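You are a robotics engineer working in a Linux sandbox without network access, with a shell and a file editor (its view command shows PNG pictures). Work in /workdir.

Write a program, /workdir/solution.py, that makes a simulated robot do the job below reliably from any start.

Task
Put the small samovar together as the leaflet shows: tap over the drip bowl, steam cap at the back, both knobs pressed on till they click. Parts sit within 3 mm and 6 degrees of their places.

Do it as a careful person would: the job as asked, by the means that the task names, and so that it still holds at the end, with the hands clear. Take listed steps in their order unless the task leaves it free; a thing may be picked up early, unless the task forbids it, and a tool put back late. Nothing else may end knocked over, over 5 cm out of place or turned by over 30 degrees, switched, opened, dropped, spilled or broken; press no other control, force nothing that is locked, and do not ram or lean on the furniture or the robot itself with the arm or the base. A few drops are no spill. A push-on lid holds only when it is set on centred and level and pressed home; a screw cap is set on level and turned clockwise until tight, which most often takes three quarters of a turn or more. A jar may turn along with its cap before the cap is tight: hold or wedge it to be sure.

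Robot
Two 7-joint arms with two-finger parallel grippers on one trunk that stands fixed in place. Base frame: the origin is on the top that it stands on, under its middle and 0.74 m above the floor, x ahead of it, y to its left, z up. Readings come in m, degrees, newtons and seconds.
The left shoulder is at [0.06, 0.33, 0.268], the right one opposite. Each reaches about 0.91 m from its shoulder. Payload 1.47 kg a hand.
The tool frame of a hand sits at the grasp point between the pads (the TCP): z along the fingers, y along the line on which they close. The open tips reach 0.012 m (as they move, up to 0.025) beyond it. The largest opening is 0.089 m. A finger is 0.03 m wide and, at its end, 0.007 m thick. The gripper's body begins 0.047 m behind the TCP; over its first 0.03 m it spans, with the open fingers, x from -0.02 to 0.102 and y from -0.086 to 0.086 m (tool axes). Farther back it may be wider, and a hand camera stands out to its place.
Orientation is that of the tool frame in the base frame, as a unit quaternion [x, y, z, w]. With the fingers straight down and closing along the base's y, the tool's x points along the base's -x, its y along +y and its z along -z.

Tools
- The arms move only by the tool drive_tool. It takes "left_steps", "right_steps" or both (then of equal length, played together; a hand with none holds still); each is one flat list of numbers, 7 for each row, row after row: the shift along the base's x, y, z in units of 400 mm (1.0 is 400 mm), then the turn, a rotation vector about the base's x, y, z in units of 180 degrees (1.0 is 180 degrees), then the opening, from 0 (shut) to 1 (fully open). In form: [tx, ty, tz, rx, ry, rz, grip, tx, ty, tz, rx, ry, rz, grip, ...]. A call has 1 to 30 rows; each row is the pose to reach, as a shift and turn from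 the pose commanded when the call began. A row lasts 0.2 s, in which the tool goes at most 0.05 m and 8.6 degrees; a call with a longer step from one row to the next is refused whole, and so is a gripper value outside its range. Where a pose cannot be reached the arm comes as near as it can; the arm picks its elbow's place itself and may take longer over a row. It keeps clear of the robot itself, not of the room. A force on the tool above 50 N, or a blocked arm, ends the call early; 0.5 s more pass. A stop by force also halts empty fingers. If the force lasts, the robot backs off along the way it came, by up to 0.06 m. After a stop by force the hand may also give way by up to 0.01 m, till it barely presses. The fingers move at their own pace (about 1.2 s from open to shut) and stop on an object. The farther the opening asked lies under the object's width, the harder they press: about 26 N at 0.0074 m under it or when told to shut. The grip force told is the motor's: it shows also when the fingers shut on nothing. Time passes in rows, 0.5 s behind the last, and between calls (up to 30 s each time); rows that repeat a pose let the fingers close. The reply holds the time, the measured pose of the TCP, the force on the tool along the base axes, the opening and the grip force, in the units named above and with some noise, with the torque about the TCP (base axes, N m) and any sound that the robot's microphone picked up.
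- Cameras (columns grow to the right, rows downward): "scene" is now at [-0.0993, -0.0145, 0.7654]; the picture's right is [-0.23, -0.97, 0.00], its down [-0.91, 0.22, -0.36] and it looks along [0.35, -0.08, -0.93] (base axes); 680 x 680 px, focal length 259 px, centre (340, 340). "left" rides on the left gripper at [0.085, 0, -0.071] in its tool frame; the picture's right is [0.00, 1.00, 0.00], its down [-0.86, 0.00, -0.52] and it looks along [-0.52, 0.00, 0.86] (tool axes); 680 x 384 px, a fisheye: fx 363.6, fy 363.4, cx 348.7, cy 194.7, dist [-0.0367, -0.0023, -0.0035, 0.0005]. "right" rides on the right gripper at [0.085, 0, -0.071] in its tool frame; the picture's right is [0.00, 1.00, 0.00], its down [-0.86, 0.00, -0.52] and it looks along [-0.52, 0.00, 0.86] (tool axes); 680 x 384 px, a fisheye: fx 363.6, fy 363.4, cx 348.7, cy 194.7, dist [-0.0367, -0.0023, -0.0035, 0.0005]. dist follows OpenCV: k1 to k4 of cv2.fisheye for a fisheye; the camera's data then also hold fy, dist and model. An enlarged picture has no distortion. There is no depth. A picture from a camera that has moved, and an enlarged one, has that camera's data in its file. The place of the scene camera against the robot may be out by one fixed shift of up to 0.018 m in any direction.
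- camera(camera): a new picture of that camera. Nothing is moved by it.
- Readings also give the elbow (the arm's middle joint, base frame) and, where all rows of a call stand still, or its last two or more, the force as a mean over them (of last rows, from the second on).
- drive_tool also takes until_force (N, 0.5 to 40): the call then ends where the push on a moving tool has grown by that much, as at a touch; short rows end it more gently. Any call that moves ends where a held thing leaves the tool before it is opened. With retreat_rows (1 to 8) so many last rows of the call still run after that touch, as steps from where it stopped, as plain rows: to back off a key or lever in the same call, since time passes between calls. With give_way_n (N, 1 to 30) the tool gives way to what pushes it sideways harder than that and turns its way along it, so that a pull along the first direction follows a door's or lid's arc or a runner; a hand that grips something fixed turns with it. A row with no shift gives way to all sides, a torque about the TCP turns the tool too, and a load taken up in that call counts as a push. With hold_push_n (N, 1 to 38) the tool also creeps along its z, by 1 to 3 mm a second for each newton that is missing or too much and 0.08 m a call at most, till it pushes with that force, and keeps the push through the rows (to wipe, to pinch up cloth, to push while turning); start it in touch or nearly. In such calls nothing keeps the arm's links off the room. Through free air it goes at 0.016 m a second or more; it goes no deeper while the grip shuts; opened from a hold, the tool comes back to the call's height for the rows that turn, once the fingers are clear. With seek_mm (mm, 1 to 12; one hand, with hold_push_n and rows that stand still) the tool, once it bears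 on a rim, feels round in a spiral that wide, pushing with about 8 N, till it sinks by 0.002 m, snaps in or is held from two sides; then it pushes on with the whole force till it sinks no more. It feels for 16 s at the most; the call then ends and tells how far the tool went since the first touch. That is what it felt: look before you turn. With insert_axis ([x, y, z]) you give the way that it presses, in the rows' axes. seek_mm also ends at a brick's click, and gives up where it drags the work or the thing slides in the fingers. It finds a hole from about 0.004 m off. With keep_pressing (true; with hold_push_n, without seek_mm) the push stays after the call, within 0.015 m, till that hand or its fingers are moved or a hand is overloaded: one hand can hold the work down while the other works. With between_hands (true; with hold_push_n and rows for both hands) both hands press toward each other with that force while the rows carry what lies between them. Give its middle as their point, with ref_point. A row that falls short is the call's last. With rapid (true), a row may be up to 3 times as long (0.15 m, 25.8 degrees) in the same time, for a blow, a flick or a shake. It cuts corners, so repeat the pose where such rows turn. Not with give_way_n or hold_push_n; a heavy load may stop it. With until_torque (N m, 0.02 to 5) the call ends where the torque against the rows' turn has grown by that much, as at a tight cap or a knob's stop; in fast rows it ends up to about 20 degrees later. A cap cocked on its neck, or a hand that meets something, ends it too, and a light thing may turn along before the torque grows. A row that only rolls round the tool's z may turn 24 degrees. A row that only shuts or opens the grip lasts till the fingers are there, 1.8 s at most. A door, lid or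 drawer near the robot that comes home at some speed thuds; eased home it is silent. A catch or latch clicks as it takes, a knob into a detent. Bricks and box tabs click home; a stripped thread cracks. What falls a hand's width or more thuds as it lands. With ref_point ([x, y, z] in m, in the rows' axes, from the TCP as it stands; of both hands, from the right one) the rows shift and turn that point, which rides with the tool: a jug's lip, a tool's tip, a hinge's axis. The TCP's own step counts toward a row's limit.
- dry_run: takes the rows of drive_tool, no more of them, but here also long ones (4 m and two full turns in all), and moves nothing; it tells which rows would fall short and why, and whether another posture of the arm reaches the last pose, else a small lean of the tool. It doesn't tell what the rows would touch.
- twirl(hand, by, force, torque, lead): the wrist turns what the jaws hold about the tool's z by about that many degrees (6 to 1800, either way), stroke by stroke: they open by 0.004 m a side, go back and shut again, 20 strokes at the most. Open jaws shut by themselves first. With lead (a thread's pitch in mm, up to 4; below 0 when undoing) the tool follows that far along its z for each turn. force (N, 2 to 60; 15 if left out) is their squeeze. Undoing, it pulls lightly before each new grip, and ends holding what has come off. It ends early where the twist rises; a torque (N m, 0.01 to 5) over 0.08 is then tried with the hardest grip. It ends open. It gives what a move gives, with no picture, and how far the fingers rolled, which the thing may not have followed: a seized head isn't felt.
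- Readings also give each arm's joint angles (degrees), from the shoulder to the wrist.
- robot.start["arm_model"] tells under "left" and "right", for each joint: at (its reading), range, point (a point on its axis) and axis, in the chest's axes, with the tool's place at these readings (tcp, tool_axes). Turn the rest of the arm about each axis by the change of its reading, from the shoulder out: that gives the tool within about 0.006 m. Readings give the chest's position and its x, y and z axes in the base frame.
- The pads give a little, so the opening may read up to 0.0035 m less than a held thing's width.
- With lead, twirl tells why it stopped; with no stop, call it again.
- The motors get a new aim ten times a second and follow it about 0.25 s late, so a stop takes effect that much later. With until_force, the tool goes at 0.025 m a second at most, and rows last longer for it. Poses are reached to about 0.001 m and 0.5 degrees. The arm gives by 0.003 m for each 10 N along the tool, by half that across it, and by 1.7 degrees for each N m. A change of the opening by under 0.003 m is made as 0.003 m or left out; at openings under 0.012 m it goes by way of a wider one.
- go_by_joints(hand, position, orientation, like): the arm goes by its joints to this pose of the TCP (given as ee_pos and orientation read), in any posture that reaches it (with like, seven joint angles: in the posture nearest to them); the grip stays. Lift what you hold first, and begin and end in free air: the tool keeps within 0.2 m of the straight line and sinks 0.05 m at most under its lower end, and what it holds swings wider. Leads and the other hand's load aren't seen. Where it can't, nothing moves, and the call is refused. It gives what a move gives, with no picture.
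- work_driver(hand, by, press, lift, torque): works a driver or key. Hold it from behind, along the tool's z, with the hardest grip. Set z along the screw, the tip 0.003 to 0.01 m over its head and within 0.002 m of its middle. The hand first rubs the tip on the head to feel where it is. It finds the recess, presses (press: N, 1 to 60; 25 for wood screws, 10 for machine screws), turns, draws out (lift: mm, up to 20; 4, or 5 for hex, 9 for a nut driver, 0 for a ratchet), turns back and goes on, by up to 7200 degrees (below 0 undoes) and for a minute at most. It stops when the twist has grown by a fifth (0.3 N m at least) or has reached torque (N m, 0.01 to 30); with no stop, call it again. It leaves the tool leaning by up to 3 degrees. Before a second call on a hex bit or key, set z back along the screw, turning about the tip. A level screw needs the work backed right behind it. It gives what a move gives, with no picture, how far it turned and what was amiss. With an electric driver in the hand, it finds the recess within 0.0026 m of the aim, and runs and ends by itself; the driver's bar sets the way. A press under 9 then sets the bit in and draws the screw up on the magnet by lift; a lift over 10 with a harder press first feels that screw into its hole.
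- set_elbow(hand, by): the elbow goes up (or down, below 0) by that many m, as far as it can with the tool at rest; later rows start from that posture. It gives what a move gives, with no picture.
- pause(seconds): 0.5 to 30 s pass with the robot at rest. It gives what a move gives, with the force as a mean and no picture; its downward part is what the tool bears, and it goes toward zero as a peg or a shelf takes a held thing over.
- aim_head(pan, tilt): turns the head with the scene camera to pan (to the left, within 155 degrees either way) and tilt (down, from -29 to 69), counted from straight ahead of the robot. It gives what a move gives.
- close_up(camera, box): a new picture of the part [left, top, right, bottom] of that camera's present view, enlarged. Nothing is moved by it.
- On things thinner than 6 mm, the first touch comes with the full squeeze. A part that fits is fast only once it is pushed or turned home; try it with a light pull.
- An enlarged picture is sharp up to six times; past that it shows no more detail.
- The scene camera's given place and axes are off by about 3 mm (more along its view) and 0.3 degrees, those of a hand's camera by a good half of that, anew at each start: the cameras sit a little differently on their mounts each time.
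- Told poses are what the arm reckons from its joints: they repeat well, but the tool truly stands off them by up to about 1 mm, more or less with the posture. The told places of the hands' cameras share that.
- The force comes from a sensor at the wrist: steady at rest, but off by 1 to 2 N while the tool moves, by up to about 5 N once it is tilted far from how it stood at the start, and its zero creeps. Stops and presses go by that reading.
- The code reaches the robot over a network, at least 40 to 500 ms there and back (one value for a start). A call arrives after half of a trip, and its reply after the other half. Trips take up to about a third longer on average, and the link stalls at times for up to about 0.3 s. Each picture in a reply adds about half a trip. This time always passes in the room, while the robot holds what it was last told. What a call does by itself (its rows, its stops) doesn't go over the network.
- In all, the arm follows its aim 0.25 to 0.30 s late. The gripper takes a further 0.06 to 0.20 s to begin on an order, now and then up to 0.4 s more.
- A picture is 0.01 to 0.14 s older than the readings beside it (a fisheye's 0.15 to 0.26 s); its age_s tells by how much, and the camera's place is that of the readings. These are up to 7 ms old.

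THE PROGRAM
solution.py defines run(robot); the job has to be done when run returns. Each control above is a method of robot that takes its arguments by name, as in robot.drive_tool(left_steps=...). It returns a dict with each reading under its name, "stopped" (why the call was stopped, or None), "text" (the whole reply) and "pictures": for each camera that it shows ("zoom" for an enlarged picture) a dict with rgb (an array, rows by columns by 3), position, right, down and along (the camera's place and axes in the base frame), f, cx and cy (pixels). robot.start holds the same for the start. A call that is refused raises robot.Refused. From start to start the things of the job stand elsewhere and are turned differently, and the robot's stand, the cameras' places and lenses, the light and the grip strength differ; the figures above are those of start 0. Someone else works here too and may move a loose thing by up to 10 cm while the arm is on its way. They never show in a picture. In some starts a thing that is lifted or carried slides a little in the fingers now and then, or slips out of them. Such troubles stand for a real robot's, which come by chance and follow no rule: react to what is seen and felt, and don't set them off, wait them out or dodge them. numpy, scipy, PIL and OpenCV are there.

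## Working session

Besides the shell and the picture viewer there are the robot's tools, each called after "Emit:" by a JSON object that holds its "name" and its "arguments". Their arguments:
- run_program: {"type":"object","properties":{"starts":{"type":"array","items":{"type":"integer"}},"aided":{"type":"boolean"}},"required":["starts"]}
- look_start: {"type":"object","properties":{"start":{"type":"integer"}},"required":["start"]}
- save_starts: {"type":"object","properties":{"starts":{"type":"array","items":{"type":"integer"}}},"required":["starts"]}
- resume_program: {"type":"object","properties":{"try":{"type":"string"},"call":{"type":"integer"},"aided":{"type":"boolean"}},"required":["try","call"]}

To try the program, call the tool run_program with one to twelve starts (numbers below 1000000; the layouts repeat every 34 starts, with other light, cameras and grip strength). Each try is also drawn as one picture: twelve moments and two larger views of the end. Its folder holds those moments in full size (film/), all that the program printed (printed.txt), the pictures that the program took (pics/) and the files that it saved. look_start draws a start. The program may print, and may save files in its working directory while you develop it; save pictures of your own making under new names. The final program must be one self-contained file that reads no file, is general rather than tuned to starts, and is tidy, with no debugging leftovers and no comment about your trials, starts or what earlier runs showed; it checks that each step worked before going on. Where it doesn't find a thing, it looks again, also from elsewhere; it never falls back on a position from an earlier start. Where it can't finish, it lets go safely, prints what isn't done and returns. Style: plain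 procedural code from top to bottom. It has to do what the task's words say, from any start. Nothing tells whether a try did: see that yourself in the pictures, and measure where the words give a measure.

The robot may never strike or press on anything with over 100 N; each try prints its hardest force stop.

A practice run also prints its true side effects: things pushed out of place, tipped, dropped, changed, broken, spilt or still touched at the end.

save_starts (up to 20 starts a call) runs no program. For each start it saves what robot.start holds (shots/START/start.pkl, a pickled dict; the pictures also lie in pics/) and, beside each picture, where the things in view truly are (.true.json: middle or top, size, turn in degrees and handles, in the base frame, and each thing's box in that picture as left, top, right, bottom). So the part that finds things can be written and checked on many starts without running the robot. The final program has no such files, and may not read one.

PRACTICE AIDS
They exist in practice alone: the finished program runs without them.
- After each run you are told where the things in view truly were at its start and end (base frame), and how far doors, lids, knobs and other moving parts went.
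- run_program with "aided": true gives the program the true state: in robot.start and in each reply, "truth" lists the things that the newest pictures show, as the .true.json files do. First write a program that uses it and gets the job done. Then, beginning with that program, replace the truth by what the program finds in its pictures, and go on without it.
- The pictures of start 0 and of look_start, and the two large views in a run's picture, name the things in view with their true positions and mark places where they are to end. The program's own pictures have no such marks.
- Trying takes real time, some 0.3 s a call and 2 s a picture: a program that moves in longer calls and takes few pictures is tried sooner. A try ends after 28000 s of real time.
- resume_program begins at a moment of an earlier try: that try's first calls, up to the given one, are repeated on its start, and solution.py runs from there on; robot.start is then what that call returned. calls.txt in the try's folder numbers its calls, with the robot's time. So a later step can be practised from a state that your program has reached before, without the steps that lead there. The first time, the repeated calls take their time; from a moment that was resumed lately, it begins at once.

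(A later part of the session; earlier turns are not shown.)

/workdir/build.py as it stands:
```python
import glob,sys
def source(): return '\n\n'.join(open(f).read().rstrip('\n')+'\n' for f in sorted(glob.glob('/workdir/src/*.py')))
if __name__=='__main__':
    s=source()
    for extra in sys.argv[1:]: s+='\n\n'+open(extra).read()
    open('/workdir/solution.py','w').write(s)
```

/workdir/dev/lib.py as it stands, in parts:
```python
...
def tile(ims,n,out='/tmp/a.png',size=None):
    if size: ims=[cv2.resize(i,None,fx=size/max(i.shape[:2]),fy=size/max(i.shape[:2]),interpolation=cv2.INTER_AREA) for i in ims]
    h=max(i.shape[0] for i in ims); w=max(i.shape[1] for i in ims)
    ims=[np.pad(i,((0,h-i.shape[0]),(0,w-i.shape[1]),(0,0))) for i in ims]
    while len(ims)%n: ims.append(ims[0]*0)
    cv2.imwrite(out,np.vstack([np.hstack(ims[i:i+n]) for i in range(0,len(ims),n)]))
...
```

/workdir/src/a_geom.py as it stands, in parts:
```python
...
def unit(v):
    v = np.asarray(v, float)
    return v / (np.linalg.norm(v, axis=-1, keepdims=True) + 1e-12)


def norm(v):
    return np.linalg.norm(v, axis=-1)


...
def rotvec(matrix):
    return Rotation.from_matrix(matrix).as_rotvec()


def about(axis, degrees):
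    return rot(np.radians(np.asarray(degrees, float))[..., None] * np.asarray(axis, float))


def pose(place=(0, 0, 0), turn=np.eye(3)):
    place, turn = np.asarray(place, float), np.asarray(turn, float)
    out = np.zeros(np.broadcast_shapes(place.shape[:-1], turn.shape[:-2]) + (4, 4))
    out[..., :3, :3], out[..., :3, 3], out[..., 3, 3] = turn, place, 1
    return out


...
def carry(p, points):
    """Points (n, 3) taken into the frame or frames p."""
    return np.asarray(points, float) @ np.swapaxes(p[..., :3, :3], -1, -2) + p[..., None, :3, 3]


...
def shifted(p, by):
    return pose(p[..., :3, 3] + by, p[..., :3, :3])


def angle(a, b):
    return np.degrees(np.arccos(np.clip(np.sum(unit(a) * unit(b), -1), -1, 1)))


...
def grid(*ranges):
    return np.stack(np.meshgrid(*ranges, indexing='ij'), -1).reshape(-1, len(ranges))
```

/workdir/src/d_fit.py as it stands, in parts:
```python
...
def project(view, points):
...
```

View /tmp/a.png

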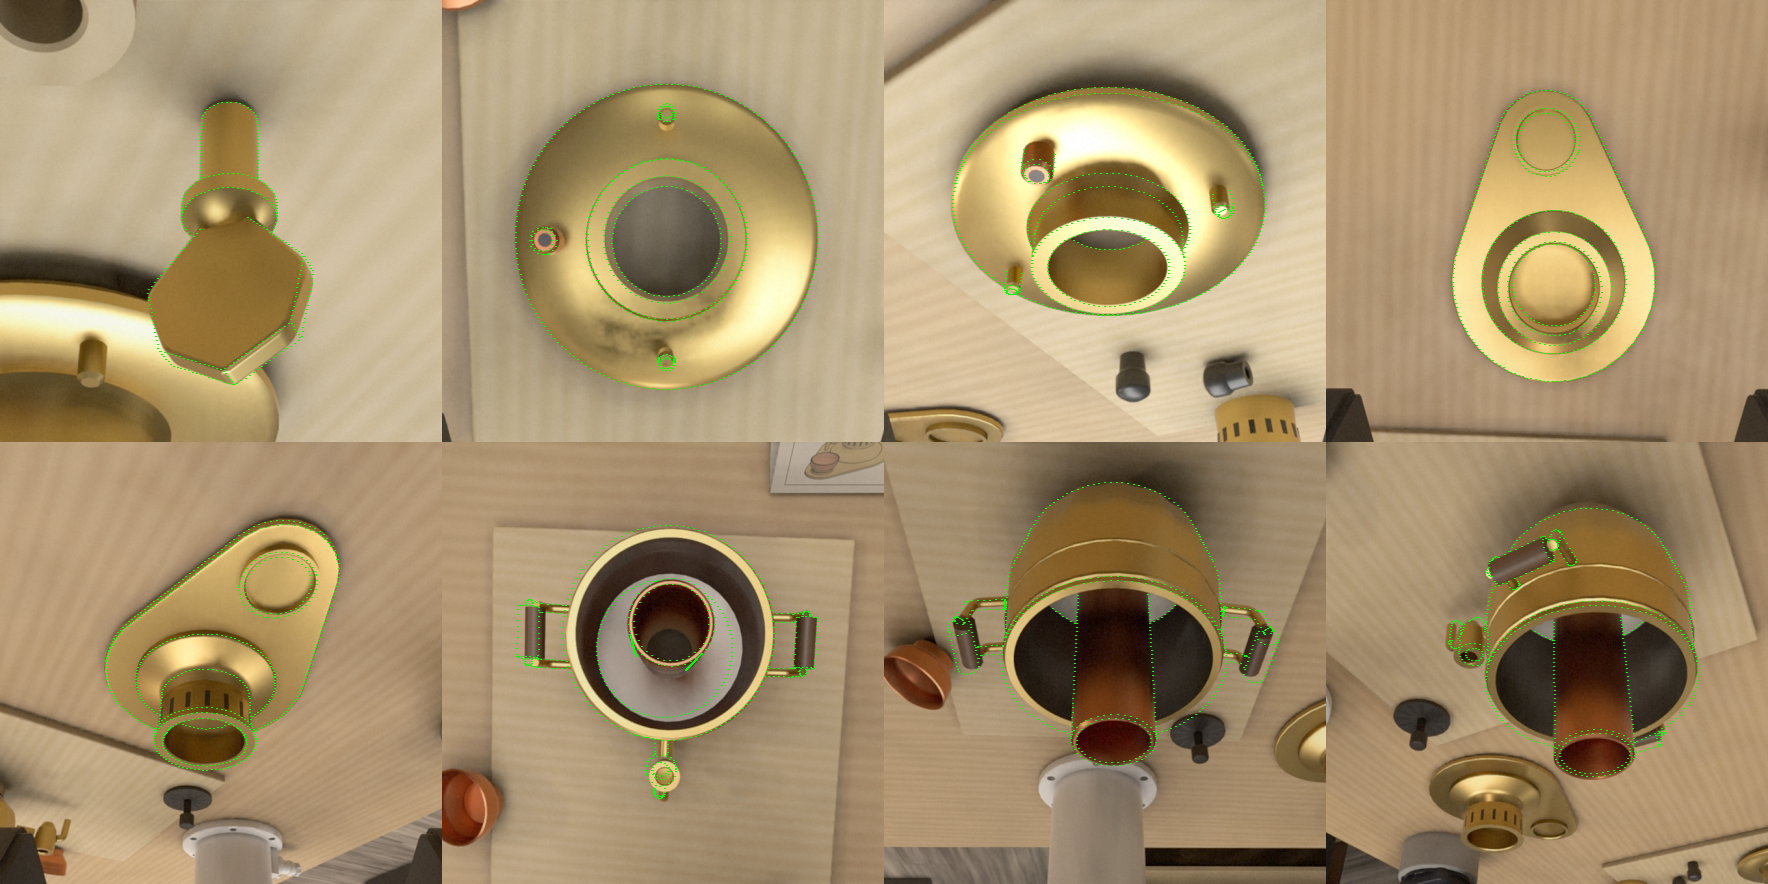

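```bash
cd /workdir; cat > src/f_arm.py <<'E'
# ---------------------------------------------------------------- arm and hand models

OPEN = 0.0888
CAMERA = pose([0.085, 0, -0.071], about([0, 1, 0], -31.1) @ about(UP, 90))
POLE = np.array([[-0.03, 0, z, 0.06] for z in np.arange(0.03, 0.85, 0.05)])


def tip_reach(gap):
    """How far the finger tips stand beyond the TCP; they swing on 55 mm links."""
    return np.sqrt(0.055 ** 2 - (gap / 2 - 0.0089) ** 2) - 0.0295


def hand_balls(gap):
    """Balls (x, y, z, radius) that fill the hand, in the tool frame."""
    y, z = gap / 2 / MM, tip_reach(gap) / MM
    finger = [(x, y + 3.5, z - d, 3.7) for x in (-11.5, -6, 0, 6, 11.5)
              for d in (3.6, 9, 15, 21, 28, 35)]
    finger += [(x, y + 8.7, z - d, 5.2) for x in (-3, 3) for d in (15, 22, 29, 36)]
    finger += [(x, y + 8 + k * (12 - y), z - 45 + k * (-10 - z), 8.5)
               for x in (-7, 7) for k in (0, 0.33, 0.66)]
    finger += [(0, y + 20, z - 56, 10), (0, y + 30, z - 64, 9), (0, 0.7 * y + 47, -40 - 0.6 * y, 10),
               (0, 0.4 * y + 44, -78, 10)]
    half = finger + [(x, w, -61, 16) for x in (-6, 13) for w in (0, 19, 37)]
    half += [(2, w, -86, 29) for w in (0, 26)] + [(0, 17, -118, 36), (0, 10, -145, 40),
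                                                  (0, 46, -163, 12)]
    rest = [(0, 0, -178, 40), (91, 0, -81, 20), (45, 0, -114, 9), (58, 0, -106, 9), (70, 0, -98, 9)]
    return np.array(half + [(x, -w, h, r) for x, w, h, r in half if w] + rest) * MM


def read_arm(start, hand):
    model, axes = start['arm_model'][hand], np.array(start['chest axes']).T
    points = np.array(model['point'] + [model['tcp']]) @ axes.T + start['chest position']
    axis = unit(np.array(model['axis']) @ axes.T)
    cross = np.cross(np.eye(3), axis[:, None])
    return dict(at=np.array(model['at']), limits=np.array(model['range']).T, points=points,
                axis=axis, cross=cross,
                tool=Rotation.from_matrix(axes @ np.array(model['tool_axes']).T).as_matrix())


def forward(hand, joints):
    """For rows of joint angles: the joints' places and axes and the tool's pose."""
    arm = STATE[hand]['arm']
    a = np.radians(joints - arm['at'])[..., None, None]
    turns = np.eye(3) + np.sin(a) * arm['cross'] + (1 - np.cos(a)) * (arm['cross'] @ arm['cross'])
    turn, places, axes = np.eye(3), [np.tile(arm['points'][0], (len(joints), 1))], []
    for j in range(7):
        turn = turn @ turns[:, j]
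        axes.append(turn @ arm['axis'][j])
        places.append(places[-1] + turn @ (arm['points'][j + 1] - arm['points'][j]))
    return np.stack(places[:7], 1), np.stack(axes, 1), pose(places[7], turn @ arm['tool'])


def solve_joints(hand, joints, goal, rounds=25):
    """The least change of each row of joints that reaches goal, and whether it does."""
    low, high = STATE[hand]['arm']['limits'] + [[3], [-3]]
    for i in range(rounds + 1):
        places, axes, tool = forward(hand, joints)
        miss = np.hstack([goal[..., :3, 3] - tool[:, :3, 3],
                          0.2 * rotvec(goal[..., :3, :3] @ tool[:, :3, :3].transpose(0, 2, 1))])
        if i == rounds or norm(miss).max() < 0.1 * MM:
            return joints, norm(miss) < 0.5 * MM
        slope = np.concatenate([np.cross(axes, tool[:, None, :3, 3] - places), 0.2 * axes], 2)
        for _ in range(2):
            gram = slope.transpose(0, 2, 1) @ slope + 5e-5 * np.eye(6)
            step = np.degrees(slope @ np.linalg.solve(gram, miss[..., None]))[..., 0]
            slope = slope * ~((joints <= low) & (step < 0) | (joints >= high) & (step > 0))[..., None]
        step *= np.minimum(1, 30 / (np.abs(step).max(1, keepdims=True) + 1e-9))
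        joints = np.clip(joints + step, low, high)


def arm_balls(hand, joints):
    """Balls round the links (0 to 4 the upper arm, then forearm and wrist), and the tool's pose."""
    places, axes, tool = forward(hand, joints)
    shoulder, upper, elbow, wrist, flange = places[:, [1, 2, 3, 4, 6]].transpose(1, 0, 2)
    bend = wrist - axes[:, 4] * np.sum((wrist - elbow) * axes[:, 4], 1, keepdims=True) * 0.75
    back = flange - 0.1 * tool[:, :3, 2]
    balls = [(shoulder + k * (upper - shoulder), 0.065) for k in (0.25, 0.5, 0.75, 1)]
    balls += [(elbow, 0.075), ((elbow + bend) / 2, 0.065)]
    balls += [(bend + k * (wrist - bend), 0.055) for k in (0, 0.2, 0.4, 0.6, 0.8)]
    balls += [(wrist, 0.062), ((wrist + back) / 2, 0.052), (back, 0.05), ((back + flange) / 2, 0.042)]
    return np.stack([np.c_[p, np.full(len(p), r)] for p, r in balls], 1), tool


def column_balls(hand):
    x, y, _ = STATE[hand]['arm']['points'][0]
    return np.array([[x, y, z, 0.052 if 0 < z < 0.18 else 0.066] for z in np.arange(0, 0.28, 0.03)])


def place_balls(tool, balls):
    middles = carry(tool, balls[:, :3])
    return np.concatenate([middles, np.broadcast_to(balls[:, 3:], middles.shape[:-1] + (1,))], -1)


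def ball_gap(a, b):
    """The least gap between each row of balls a and the balls b."""
    gaps = norm(a[..., :, None, :3] - b[..., None, :, :3]) - a[..., :, None, 3] - b[..., None, :, 3]
    return gaps.min((-1, -2))


def room_gap(room, balls, far=0.04):
    """The least gap, up to far, between each row of balls and the table or the room's points."""
    gap = np.minimum(balls[..., 2] - balls[..., 3], far)
    for low, high in ((0, 0.012), (0.012, 1)):
        some = (balls[..., 3] >= low) & (balls[..., 3] < high)
        if some.any():
            bound = far + balls[some][:, 3].max()
            near = room.query(balls[some][:, :3], distance_upper_bound=bound)[0]
            gap[some] = np.minimum(gap[some], near - balls[some][:, 3])
    return gap.min(-1)


def body_gap(hand, joints, room, load):
    """The arm's least gap to the room and to the robot, and the tool's pose; load is in the hand."""
    links, tool = arm_balls(hand, joints)
    grip = place_balls(tool, load[load[:, 3] > 0.0095])
    other = other_hand(hand)
    other_links, other_tool = arm_balls(other, joints_now(other)[None])
    other_grip = place_balls(other_tool[0], hand_balls(OPEN))
    others = np.vstack([other_links[0], other_grip[other_grip[:, 3] > 0.008], column_balls(other), POLE])
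    front = np.concatenate([links[:, 9:], grip, place_balls(tool, load[load[:, 3] <= 0.0095][::6])], 1)
    gaps = [room_gap(room, links), ball_gap(np.concatenate([links[:, :9], front], 1), others) - 0.01,
            ball_gap(front, column_balls(hand)) + 0.004, ball_gap(front[:, 2:], links[:, :3]) + 0.012]
    return np.min(gaps, 0), tool


def other_hand(hand):
    return HANDS[hand == 'left']


def between(a, b, length=0.01, degrees=4):
    """Poses on the straight way from a to b, b included."""
    spin = rotvec(b[:3, :3] @ a[:3, :3].T)
    shift = b[:3, 3] - a[:3, 3]
    count = int(max(norm(shift) / length, np.degrees(norm(spin)) / degrees)) + 1
    share = np.arange(1, count + 1)[:, None] / count
    return pose(a[:3, 3] + share * shift, rot(share * spin) @ a[:3, :3])


def posture_cost(hand, joints):
    low, high = STATE[hand]['arm']['limits']
    slack = np.minimum(joints - low, high - joints)
    return (np.sum(np.maximum(0, 1 - slack / 22) ** 2, 1) * 2
            + 3 * np.maximum(0, 1 - np.abs(joints[:, 5]) / 35) ** 2
            + np.abs(joints[:, [2, 4]]).sum(1) / 300 + 0.7 * (joints[:, 5] < 0)
            + 0.5 * np.maximum(0, 1 - joints[:, 3] / 35))


def find_posture(hand, stations, room, load, near=None):
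    """Joints at the first of the stations from which the tool goes straight through the others.

    Returns the joints and their cost, or None.
    """
    near = joints_now(hand) if near is None else near
    low, high = STATE[hand]['arm']['limits']
    seeds = RNG.uniform(low, high, (70, 7)) * RNG.choice([0.4, 1], (70, 1))
    seeds[:, 3], seeds[:50, 5] = RNG.uniform(60, 170, 70), RNG.uniform(20, 120, 50)
    joints, good = solve_joints(hand, np.vstack([near, seeds]), stations[-1])
    joints, cost = joints[good], np.zeros(good.sum())
    way = [stations[-1]] + [p for a, b in zip(stations[::-1], stations[-2::-1])
                            for p in between(a, b, 0.03, 12)]
    for goal in way:
        if not len(joints):
            return None
        moved, good = solve_joints(hand, joints, goal, 8)
        gap = body_gap(hand, moved, room, load)[0]
        good &= (gap > 0.008) & (np.abs(moved - joints).max(1) < 25)
        cost = np.maximum(cost, posture_cost(hand, moved) + 30 * np.maximum(0, 0.03 - gap))
        joints, cost = moved[good], cost[good]
    if not len(joints):
        return None
    best = np.argmin(cost + norm(joints - near) / 250)
    return joints[best], cost[best]


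def find_path(hand, goal, room, load, lean=180):
    """A clear way through joint space to goal: two trees grown toward each other, then shortened."""
    start = joints_now(hand)
    low, high = STATE[hand]['arm']['limits'] + [[4], [-4]]
    ends = np.array([start, goal])
    end_gap, end_tool = body_gap(hand, ends, room, load)
    load_gap = room_gap(room, place_balls(end_tool, load))
    lean = max(lean, angle(end_tool[:, :3, 2], -UP).max() + 5)

    def clear_share(a, b):
        count = int(np.abs(b - a).max() / 2.5) + 2
        joints = np.linspace(a, b, count)
        gap, tool = body_gap(hand, joints, room, load)
        away = norm(joints[:, None] - ends)
        good = gap > np.minimum(0.012, (end_gap - 0.002 + away * 2e-4).min(1))
        good &= room_gap(room, place_balls(tool, load)) > np.minimum(
            0.03, (load_gap - 0.003 + away * 6e-4).min(1))
        good &= angle(tool[:, :3, 2], -UP) < lean
        return 1.0 if good.all() else max(np.argmin(good) - 2, 0) / (count - 1)

    trees, path = [[[start]], [[goal]]], [start, goal] if clear_share(start, goal) == 1 else None
    for i in range(1200):
        if path:
            break
        grown, rest = trees[i % 2], trees[1 - i % 2]
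        aim = grown[RNG.integers(len(grown))][-1]
        if RNG.random() < 0.4:
            higher = shifted(forward(hand, aim[None])[2][0], RNG.normal([0, 0, 0.1], 0.06))
            aim = solve_joints(hand, aim[None], higher, 6)[0][0]
        else:
            aim = np.clip(aim + RNG.random() * (rest[0][0] - aim) + RNG.normal(0, 30, 7), low, high)
        for tree in (grown, rest):
            branch = min(tree, key=lambda b: norm(b[-1] - aim))
            share = clear_share(branch[-1], aim)
            if share == 0:
                break
            aim = branch[-1] + share * (aim - branch[-1])
            tree.append(branch + [aim])
            if tree is rest and share == 1:
                path = trees[0][-1] + trees[1][-1][-2::-1]
    for _ in range(40 if path and len(path) > 2 else 0):
        i, j = np.sort(RNG.choice(len(path) - 1, 2, replace=False))
        a, b = (path[k] + RNG.choice([0, 1, RNG.random()]) * (path[k + 1] - path[k]) for k in (i, j))
        shorter = path[:i + 1] + [a, b] + path[j + 1:]
        shorter = [q for q, r in zip(shorter, shorter[1:]) if norm(q - r) > 1e-6] + [goal]
        if len(shorter) <= max(len(path), 4) and clear_share(a, b) == 1:
            path = shorter
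        if len(path) <= 2:
            break
    return path
E
cat > src/g_move.py <<'E'
# ---------------------------------------------------------------- moving the robot

STATE = {}


class Trouble(Exception):
    """A step went wrong in a way that calls for a fresh look and another go."""


def begin(robot):
    STATE.clear()
    STATE.update(robot=robot, reply=robot.start, things=[])
    for hand in HANDS:
        STATE[hand] = dict(arm=read_arm(robot.start, hand), grip=1.0, mount=np.eye(4), held=None)
        STATE[hand]['aim'] = tool_now(hand)


def reading(hand, name):
    return np.array(STATE['reply'][f'{hand}_{name}'])


def joints_now(hand):
    return reading(hand, 'joint angles')


def tool_now(hand):
    return pose(reading(hand, 'ee_pos'), Rotation.from_quat(reading(hand, 'orientation')).as_matrix())


def drive(hand, poses, **options):
    """Takes the tool through poses, one a row. Returns why it stopped early, if it did."""
    me = STATE[hand]
    for first in range(0, len(poses), 30):
        rows, aim = np.array(poses[first:first + 30]), me['aim']
        steps = np.c_[(rows[:, :3, 3] - aim[:3, 3]) / 0.4,
                      rotvec(rows[:, :3, :3] @ aim[:3, :3].T) / np.pi, np.full(len(rows), me['grip'])]
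        reply = STATE['robot'].drive_tool(**{hand + '_steps': steps.ravel().tolist()}, **options)
        STATE['reply'], me['aim'] = reply, rows[-1]
        why = reply['stopped'] or ('out of reach' if 'out of reach' in reply['text'] else None)
        if why or 'hold_push_n' in options:
            me['aim'] = tool_now(hand)
        if why:
            return why
    return None


def line(hand, goal, length=0.025, rest=0, **options):
    poses = between(STATE[hand]['aim'], goal, length, 7)
    return drive(hand, list(poses) + [goal] * rest, **options)


def set_gap(hand, gap):
    STATE[hand]['grip'] = float(np.clip(gap / OPEN, 0, 1))
    drive(hand, [STATE[hand]['aim']] * 2)


def travel(hand, path):
    """Follows a way through joint space in stretches short enough to keep to it."""
    for a, b in zip(path, path[1:]):
        for joints in np.linspace(a, b, int(np.abs(b - a).max() / 45) + 2)[1:]:
            goal = forward(hand, joints[None])[2][0]
            try:
                STATE['reply'] = STATE['robot'].go_by_joints(
                    hand=hand, position=goal[:3, 3].tolist(), like=joints.tolist(),
                    orientation=Rotation.from_matrix(goal[:3, :3]).as_quat().tolist())
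            except STATE['robot'].Refused as refusal:
                raise Trouble(f'the {hand} arm would not go on: {refusal}')
            STATE[hand]['aim'] = goal
            if STATE['reply']['stopped']:
                STATE[hand]['aim'] = tool_now(hand)
                raise Trouble(f"the {hand} arm was stopped: {STATE['reply']['stopped']}")


def camera_pose(place, target, turn):
    """The tool pose that puts the hand's camera at place, facing target, its top toward turn."""
    along = unit(np.subtract(target, place))
    right = unit(np.cross(along, turn))
    return pose(place, np.stack([right, np.cross(along, right), along], 1)) @ inv(CAMERA)
E
cat > dev/x_views.py <<'E'
import pickle,time
KIND={'samovar foot':'foot','samovar tank':'tank','drip bowl':'bowl','fire grate':'grate','tap plug':'plug','samovar cover':'cover','steam cap':'cap','samovar crown':'crown','flue damper':'damper','cover knob':'knob'}
def run(robot):
    begin(robot); T=robot.start['truth']; pts=[]
    for t in T:
        c,s=np.array(t['centre']),np.array(t['size'])
        g=grid(*[np.linspace(-1,1,int(k/0.01)+2) for k in s])*s/2
        if 'leaflet' in t['name']: g=g[g[:,2]+s[2]/2<(g[:,1]+s[1]/2)*2+0.02]
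        if 'board' not in t['name']: pts.append(g@about(UP,t['yaw']).T+c)
    room=cKDTree(np.vstack(pts)); load=hand_balls(OPEN); out=[]
    def go(h,goal):
        if room_gap(room,place_balls(goal,load))<0.025: return False
        f=find_posture(h,[goal],room,load)
        if f is None or f[1]>1.6: return False
        t0=time.process_time(); path=find_path(h,f[0],room,load)
        if path is None: print('no path'); return False
        c0=STATE['reply']['clock']
        try: travel(h,path)
        except Trouble as e: print(e); return False
        print(h,len(path),round(time.process_time()-t0,2),f[0].round(),np.abs(joints_now(h)-f[0]).max().round(1),round(STATE['reply']['clock']-c0,1),((tool_now(h)[:3,3]-goal[:3,3])*1000).round(1))
        drive(h,[STATE[h]['aim']]*2)
        return True
    def snap(h,c,rad,tag,box=None):
        cam=tool_now(h)@CAMERA; v=dict(robot.start['pictures'][h],camera=cam)
        if box is None:
            u=project(v,c); s=max(363*rad/norm(cam[:3,3]-c),40)
            box=[int(max(0,u[0]-s)),int(max(0,u[1]-s)),int(min(680,u[0]+s)),int(min(384,u[1]+s))]
        r=robot.close_up(camera=h,box=box)
        out.append(dict(pic=r['pictures']['zoom'],truth=r['truth'],tool=tool_now(h),hand=h,tag=tag,width=float(reading(h,'width')),target=c))
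    for h,y in(('left',0.45),('right',-0.5)): go(h,pose([0.3,y,0.4],about(UP,0)@about([1,0,0],180)))
    for h in HANDS:
        for t in T:
            kind=KIND.get(t['name'])
            if not kind or (h=='left')!=(kind in('foot','tank','grate','bowl')): continue
            c=np.array(t['centre']); rad=norm(np.array(t['size']))*0.5*(1 if kind in('foot','tank') else 1.1)
            n=0
            for k in range(40):
                az=RNG.uniform(0,360); el=RNG.uniform(28,85); d=max(rad*2.4,RNG.uniform(0.13,0.22))
                w=about(UP,az)@[np.cos(np.radians(el)),0,np.sin(np.radians(el))]
                top=about(UP,az+RNG.choice([0,180])+RNG.normal(0,30))@[1,0,0]
                g=camera_pose(c+d*w,c+0.02*top,top)
                if angle(g[:3,2],-UP)<45 and go(h,g):
                    snap(h,c,rad,kind); n+=1
                    if n==7: break
        go(h,pose([0.33,0.1 if h=='left' else -0.45,0.3],about(UP,-30)@about([1,0,0],180)))
        for gap in (0.0888,0.06,0.04,0.02):
            set_gap(h,gap); drive(h,[STATE[h]['aim']]*3); hw=int(gap/2/0.11*363+75)
            snap(h,None,0,'fingers',[348-hw,200,348+hw,384])
        set_gap(h,OPEN); go(h,pose([0.3,0.45 if h=='left' else -0.5,0.4],about([1,0,0],180)))
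    pickle.dump(out,open('views.pkl','wb'))
E
python3 build.py dev/x_views.py
```

```text
(no output)
```

Emit:
{"name": "run_program", "arguments": {"starts": [11,5], "aided": true}}

```text
start 11: the program ran to its end; ended at 688 s after 493 calls; force stops 0; side effects: none; picture: runs/009_start11/film.png
truly, at the start (base frame, m): samovar foot middle [0.268, 0.117, 0.03], turned -66.0 degrees; samovar tank middle [0.445, 0.51, 0.089], turned -117.0 degrees; drip bowl middle [0.258, 0.482, 0.024], turned 169.0 degrees; fire grate middle [0.224, 0.326, 0.026], turned 142.0 degrees; tap plug middle [0.486, -0.33, 0.027], turned 60.0 degrees; samovar cover middle [0.421, -0.172, 0.024], turned 13.0 degrees; steam cap middle [0.221, -0.376, 0.009], turned 178.0 degrees; samovar crown middle [0.216, -0.136, 0.029], turned 6.0 degrees; flue damper middle [0.374, -0.322, 0.029], turned -165.0 degrees; cover knob middle [0.31, -0.167, 0.019], turned 120.0 degrees; cover knob middle [0.255, -0.268, 0.019], turned -153.0 degrees; samovar leaflet middle [0.608, 0.045, 0.133], turned -90.0 degrees; samovar parts board middle [0.33, -0.235, 0.015], turned -93.0 degrees; samovar tank board middle [0.352, 0.436, 0.011], turned -88.0 degrees
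truly, at the end (base frame, m): samovar foot middle [0.268, 0.117, 0.03], turned -66.0 degrees; samovar tank middle [0.445, 0.51, 0.089], turned -117.0 degrees; drip bowl middle [0.258, 0.482, 0.024], turned 169.0 degrees; fire grate middle [0.224, 0.326, 0.026], turned 142.0 degrees; tap plug middle [0.486, -0.33, 0.027], turned 60.0 degrees; samovar cover middle [0.421, -0.172, 0.024], turned 13.0 degrees; steam cap middle [0.221, -0.376, 0.009], turned 178.0 degrees; samovar crown middle [0.216, -0.136, 0.029], turned 6.0 degrees; flue damper middle [0.374, -0.322, 0.029], turned -165.0 degrees; cover knob middle [0.31, -0.167, 0.019], turned 120.0 degrees; cover knob middle [0.255, -0.268, 0.019], turned -153.0 degrees; samovar tank board middle [0.352, 0.436, 0.011], turned -88.0 degrees
 -78.  162.  -65.  121. -162.] 3.2 2.3 [ 0.5 -0.3 -0.2]
right 4 0.76 [ 61. -88. -63. 175. -71. 105.  90.] 3.9 13.9 [-0.2 -0.  -0.6]
right 4 0.53 [116. -94. -83. 149. -57.  93. -88.] 3.5 10.3 [-0.1  0.1  0.5]
right 4 0.3 [ 164.  -83.  -88.  120.  -51.  121. -131.] 1.7 4.8 [-0.4  0.3  0.4]
right 2 0.01 [ 162.  -75.  -77.  140.  -57.  116. -124.] 3.6 1.8 [-0.4 -0.1 -0.1]
right 2 0.01 [ 166.  -58.  -91.  122.  -41.  110. -149.] 0.1 1.9 [-0.1  0.2 -0. ]
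right 2 0.03 [ 69. -37. -48. 164.   2.  46. -38.] 1.9 5.5 [-0.2 -0.2 -0.2]
right 3 0.4 [ 63.  -8.  -0. 152. -16.  56.  50.] 1.0 5.6 [-0.2  0.3  0.5]
right 3 0.33 [144. -90. -58. 171. -70. 112. -81.] 5.7 7.2 [-0.6  0.1  0. ]
right 4 0.5 [  7.  -7.  -2. 153.  -9.  41.  -3.] 0.5 8.5 [-0.5  0.4  0. ]
right 4 0.4 [   9.  -14.    2.  150.   -8.   56. -139.] 1.2 9.4 [-0.3 -0.3  0.1]
right 2 0.01 [  -8.    5.    0.  131.   15.   70. -127.] 0.2 1.9 [ 0.3 -0.1 -0.1]
right 4 0.99 [ 33.  17. -16. 120. -15.  83. 155.] 0.9 14.8 [-0.1  0.4 -0.3]
right 3 0.28 [-33. -21.  -3. 165.  46.  57. 135.] 0.3 4.1 [ 0.1 -0.2  0.2]
right 3 0.32 [-20. -19.  17. 164.  33.  30. -13.] 1.6 7.4 [-0.2  0.3 -0.2]
right 4 0.25 [ 20.   9.   5. 129. -27.  69.  32.] 0.9 6.0 [-0.3 -0.  -0.3]
right 2 0.04 [ 68. -27. -11. 164. 146. -30.  50.] 1.6 7.8 [-0.3 -0.2 -0.2]
right 2 0.03 [ 38. -22.   1. 163.  -6.  34. -26.] 1.3 7.5 [ 0.3 -0.2 -0.2]
right 3 0.5 [ 14. -14.  -0. 157.  25.  49. 111.] 2.7 8.5 [-0.5  0.2 -0.2]
right 4 0.3 [ 39. -14.   5. 159. -23.  38.  20.] 0.9 5.4 [-0.4  0.2 -0. ]
right 4 0.51 [   8.   -3.  -24.  165. -119.  -37.  -33.] 2.9 5.7 [-0.2 -0.1  0.2]
right 4 0.43 [   5.   21.   23.  115.    3.   88. -155.] 0.2 10.3 [0.1 0.4 0.8]
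right 4 0.55 [ 13. -10.   1. 161.  46.  41. -13.] 0.7 9.9 [ 0.5 -0.2  0.1]
right 4 0.57 [  18.  -15.    0.  158.    1.   60. -155.] 3.3 8.7 [-0.2  0.7 -0.2]
right 2 0.02 [ 40. -35.   1. 175. -21.  49. -72.] 0.4 4.0 [0.8 0.3 0.6]
right 2 0.05 [  5. -21.  32. 160.  -7.  62. 152.] 1.5 9.7 [-0.1  0.7 -0. ]
right 2 0.07 [  19.  -17.   -4.  156.    4.   65. -151.] 2.9 13.2 [0.2 0.5 0.2]
right 2 0.07 [ 19. -17.  13. 155. -11.  68. 146.] 2.1 13.1 [ 0.4  0.3 -0.1]
the right arm would not go on: it found no way there; nothing moved
right 2 0.03 [ 29.  -0.  -1. 140. -12.  71.  51.] 3.8 4.1 [-0.1  0.8  0.4]
right 2 0.01 [  3.  -5.   0. 145.   6.  66.  38.] 0.6 1.9 [0.  0.9 0.6]
right 2 0.01 [-21. -36.  -2. 137.  -1.  79.   7.] 0.5 2.8 [ 0.   0.3 -0.1]
right 2 0.01 [-31. -33.  -3. 119.  -2.  95. -33.] 1.3 1.8 [ 0.  -0.3  0.1]

start 5: the program ran to its end; ended at 586 s after 465 calls; force stops 0; side effects: none; picture: runs/009_start5/film.png
truly, at the start (base frame, m): samovar foot middle [0.25, 0.029, 0.03], turned 111.0 degrees; samovar tank middle [0.444, 0.427, 0.089], turned 90.0 degrees; drip bowl middle [0.176, 0.47, 0.024], turned -72.0 degrees; fire grate middle [0.259, 0.322, 0.026], turned -11.0 degrees; tap plug middle [0.466, -0.357, 0.027], turned 25.0 degrees; samovar cover middle [0.383, -0.207, 0.024], turned 171.0 degrees; steam cap middle [0.418, -0.392, 0.021], turned 170.0 degrees; samovar crown middle [0.23, -0.24, 0.029], turned 170.0 degrees; flue damper middle [0.184, -0.392, 0.029], turned 63.0 degrees; cover knob middle [0.259, -0.176, 0.019], turned 76.0 degrees; cover knob middle [0.289, -0.234, 0.019], turned -84.0 degrees; samovar leaflet middle [0.584, 0.068, 0.133], turned -90.0 degrees; samovar parts board middle [0.31,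 -0.275, 0.015], turned -90.0 degrees
truly, at the end (base frame, m): samovar foot middle [0.25, 0.029, 0.03], turned 111.0 degrees; samovar tank middle [0.444, 0.427, 0.089], turned 90.0 degrees; drip bowl middle [0.176, 0.47, 0.024], turned -72.0 degrees; fire grate middle [0.259, 0.322, 0.026], turned -11.0 degrees; tap plug middle [0.466, -0.357, 0.027], turned 25.0 degrees; samovar cover middle [0.383, -0.207, 0.024], turned 171.0 degrees; steam cap middle [0.418, -0.392, 0.021], turned 170.0 degrees; samovar crown middle [0.23, -0.24, 0.029], turned 170.0 degrees; flue damper middle [0.184, -0.392, 0.029], turned 63.0 degrees; cover knob middle [0.259, -0.176, 0.019], turned 76.0 degrees; cover knob middle [0.289, -0.234, 0.019], turned -84.0 degrees; samovar tank board middle [0.291, 0.358, 0.011], turned -92.0 degrees
 1.1 5.3 [-0.1  0.6  0.5]
right 2 0.02 [-11.   3.  -5. 133.  18.  57. -98.] 9.1 3.6 [ 0.2  1.  -0.2]
right 2 0.05 [  1. -15.   0. 152. -34.  45. 118.] 1.5 8.7 [ 0.4  0.2 -0.3]
right 2 0.03 [-20.  22.   4. 109.   9.  75. -35.] 1.3 6.6 [ 0.2 -0.  -0.2]
right 4 0.66 [ 14.  15. -13. 125. -16.  67. 155.] 0.3 9.9 [ 0.1  0.1 -0.2]
right 4 0.57 [ -10.    6.    3.  128.    1.   66. -146.] 1.5 13.5 [ 0.2  0.4 -0.3]
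right 3 0.49 [ 28.  -8.  32. 154. 156. -41. -70.] 3.1 7.4 [-0.  -0.5 -0.6]
right 2 0.04 [  67.  -32.  -35.  159.  -18.   72. -155.] 1.3 7.1 [-0.  -0.6 -0.5]
right 2 0.01 [  67.  -78.  -70.  161.  -41.   88. -155.] 1.8 2.8 [-0.1  0.2 -0.4]
right 2 0.09 [ 47. -15.   3. 157. -18.  68. 149.] 3.2 12.2 [-0.4  0.4 -0.2]
right 4 1.13 [ 76. -13. -11. 161. 146. -42. -42.] 1.7 10.7 [-0.2 -0.7 -0.6]
right 4 0.43 [  29.  -43.   -2.  170.    5.   63. -119.] 0.5 7.6 [ 0.2  0.2 -0.3]
right 3 0.33 [ 137.  -89.  -66.  159.  -60.  127. -150.] 4.3 6.1 [-0.3  0.  -0.6]
right 2 0.07 [ 60. -92. -64. 162. -57. 119. 144.] 0.8 12.1 [0.1 0.1 0.1]
the right arm would not go on: it found no way there; nothing moved
right 2 0.01 [  3. -42.  -4. 166. -16.  81. 153.] 0.9 1.7 [-0.2  0.1 -0.3]
right 2 0.01 [-59. -20. -22. 165.  11.  71.  99.] 0.1 3.2 [-0.  -0.1  0. ]
right 4 0.37 [ 15. -21.   1. 162.  25.  48.  17.] 2.2 5.8 [0.  0.  0.4]
right 2 0.03 [  24.  -10.    0.  148.   20.   64. -112.] 4.1 5.4 [ 0.  -0.   0.1]
right 2 0.02 [ 112.  -50.  -75.  147.  -39.   80. -152.] 1.6 3.6 [ 0.5  0.  -0. ]
right 2 0.02 [  66.  -14.  -22.  155.  -11.   55. -119.] 1.9 3.0 [ 0.2 -0.1 -0.9]
right 2 0.02 [104. -75. -58. 175. -71.  79. -33.] 4.6 3.6 [ 0.   0.1 -0.4]
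right 4 0.19 [ 72. -94. -85. 170. -67.  74. -47.] 4.3 3.6 [0.1 0.3 0.3]
right 2 0.02 [ 22.  -5.  -6. 149.  19.  59.  32.] 0.6 3.6 [-0.   0.7 -0.4]
right 4 0.56 [  13.  -13.   -2.  154.   18.   58. -110.] 3.5 7.8 [ 0.3 -0.1  0.1]
right 2 0.01 [   9.  -26.    0.  164.   22.   54. -136.] 1.6 1.6 [ 0.1  0.  -0.4]
right 2 0.01 [   9.  -18.    4.  154.   18.   61. -121.] 0.5 1.3 [ 0.1  0.  -0.2]
right 4 0.97 [ 34.  -4.  41. 160. 140. -38. 100.] 6.7 11.5 [-0.6  0.1 -0.1]
right 3 0.97 [  62.  -13.  -55.  149.    5.   64. -159.] 1.6 12.2 [ 0.1 -0.1  0.1]
right 2 0.03 [-32. -42.  47. 171.  60.  54. -41.] 2.9 5.1 [ 0.3 -0.2 -0.5]
right 3 0.73 [ -1. -16.  29. 148.  -4.  69. 136.] 0.5 8.7 [ 0.1 -0.2  0.2]
right 2 0.02 [-22. -36.  -2. 137.  -1.  79.   7.] 0.5 5.4 [-0.2 -0.8  0.5]
right 2 0.01 [-36. -33.   1. 119.   0.  95. -36.] 1.7 1.7 [-0.2 -0.5  0.1]
```

```bash
cd /workdir && ls && wc -l src/* dev/* && cat build.py
```

```text
build.py
dev
pics
runs
shots
solution.py
src
start0
tab.py
     96 src/a_geom.py
    148 src/b_shapes.py
     50 src/c_parts.py
    127 src/d_fit.py
    224 src/f_arm.py
     78 src/g_move.py
      0 dev/__pycache__
     63 dev/base.py
     42 dev/kin.py
     21 dev/lib.py
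     22 dev/ortho.py
     11 dev/sheet.py
     17 dev/t1.py
     50 dev/x_views.py
    949 totalwc: dev/__pycache__: Is a directory
```

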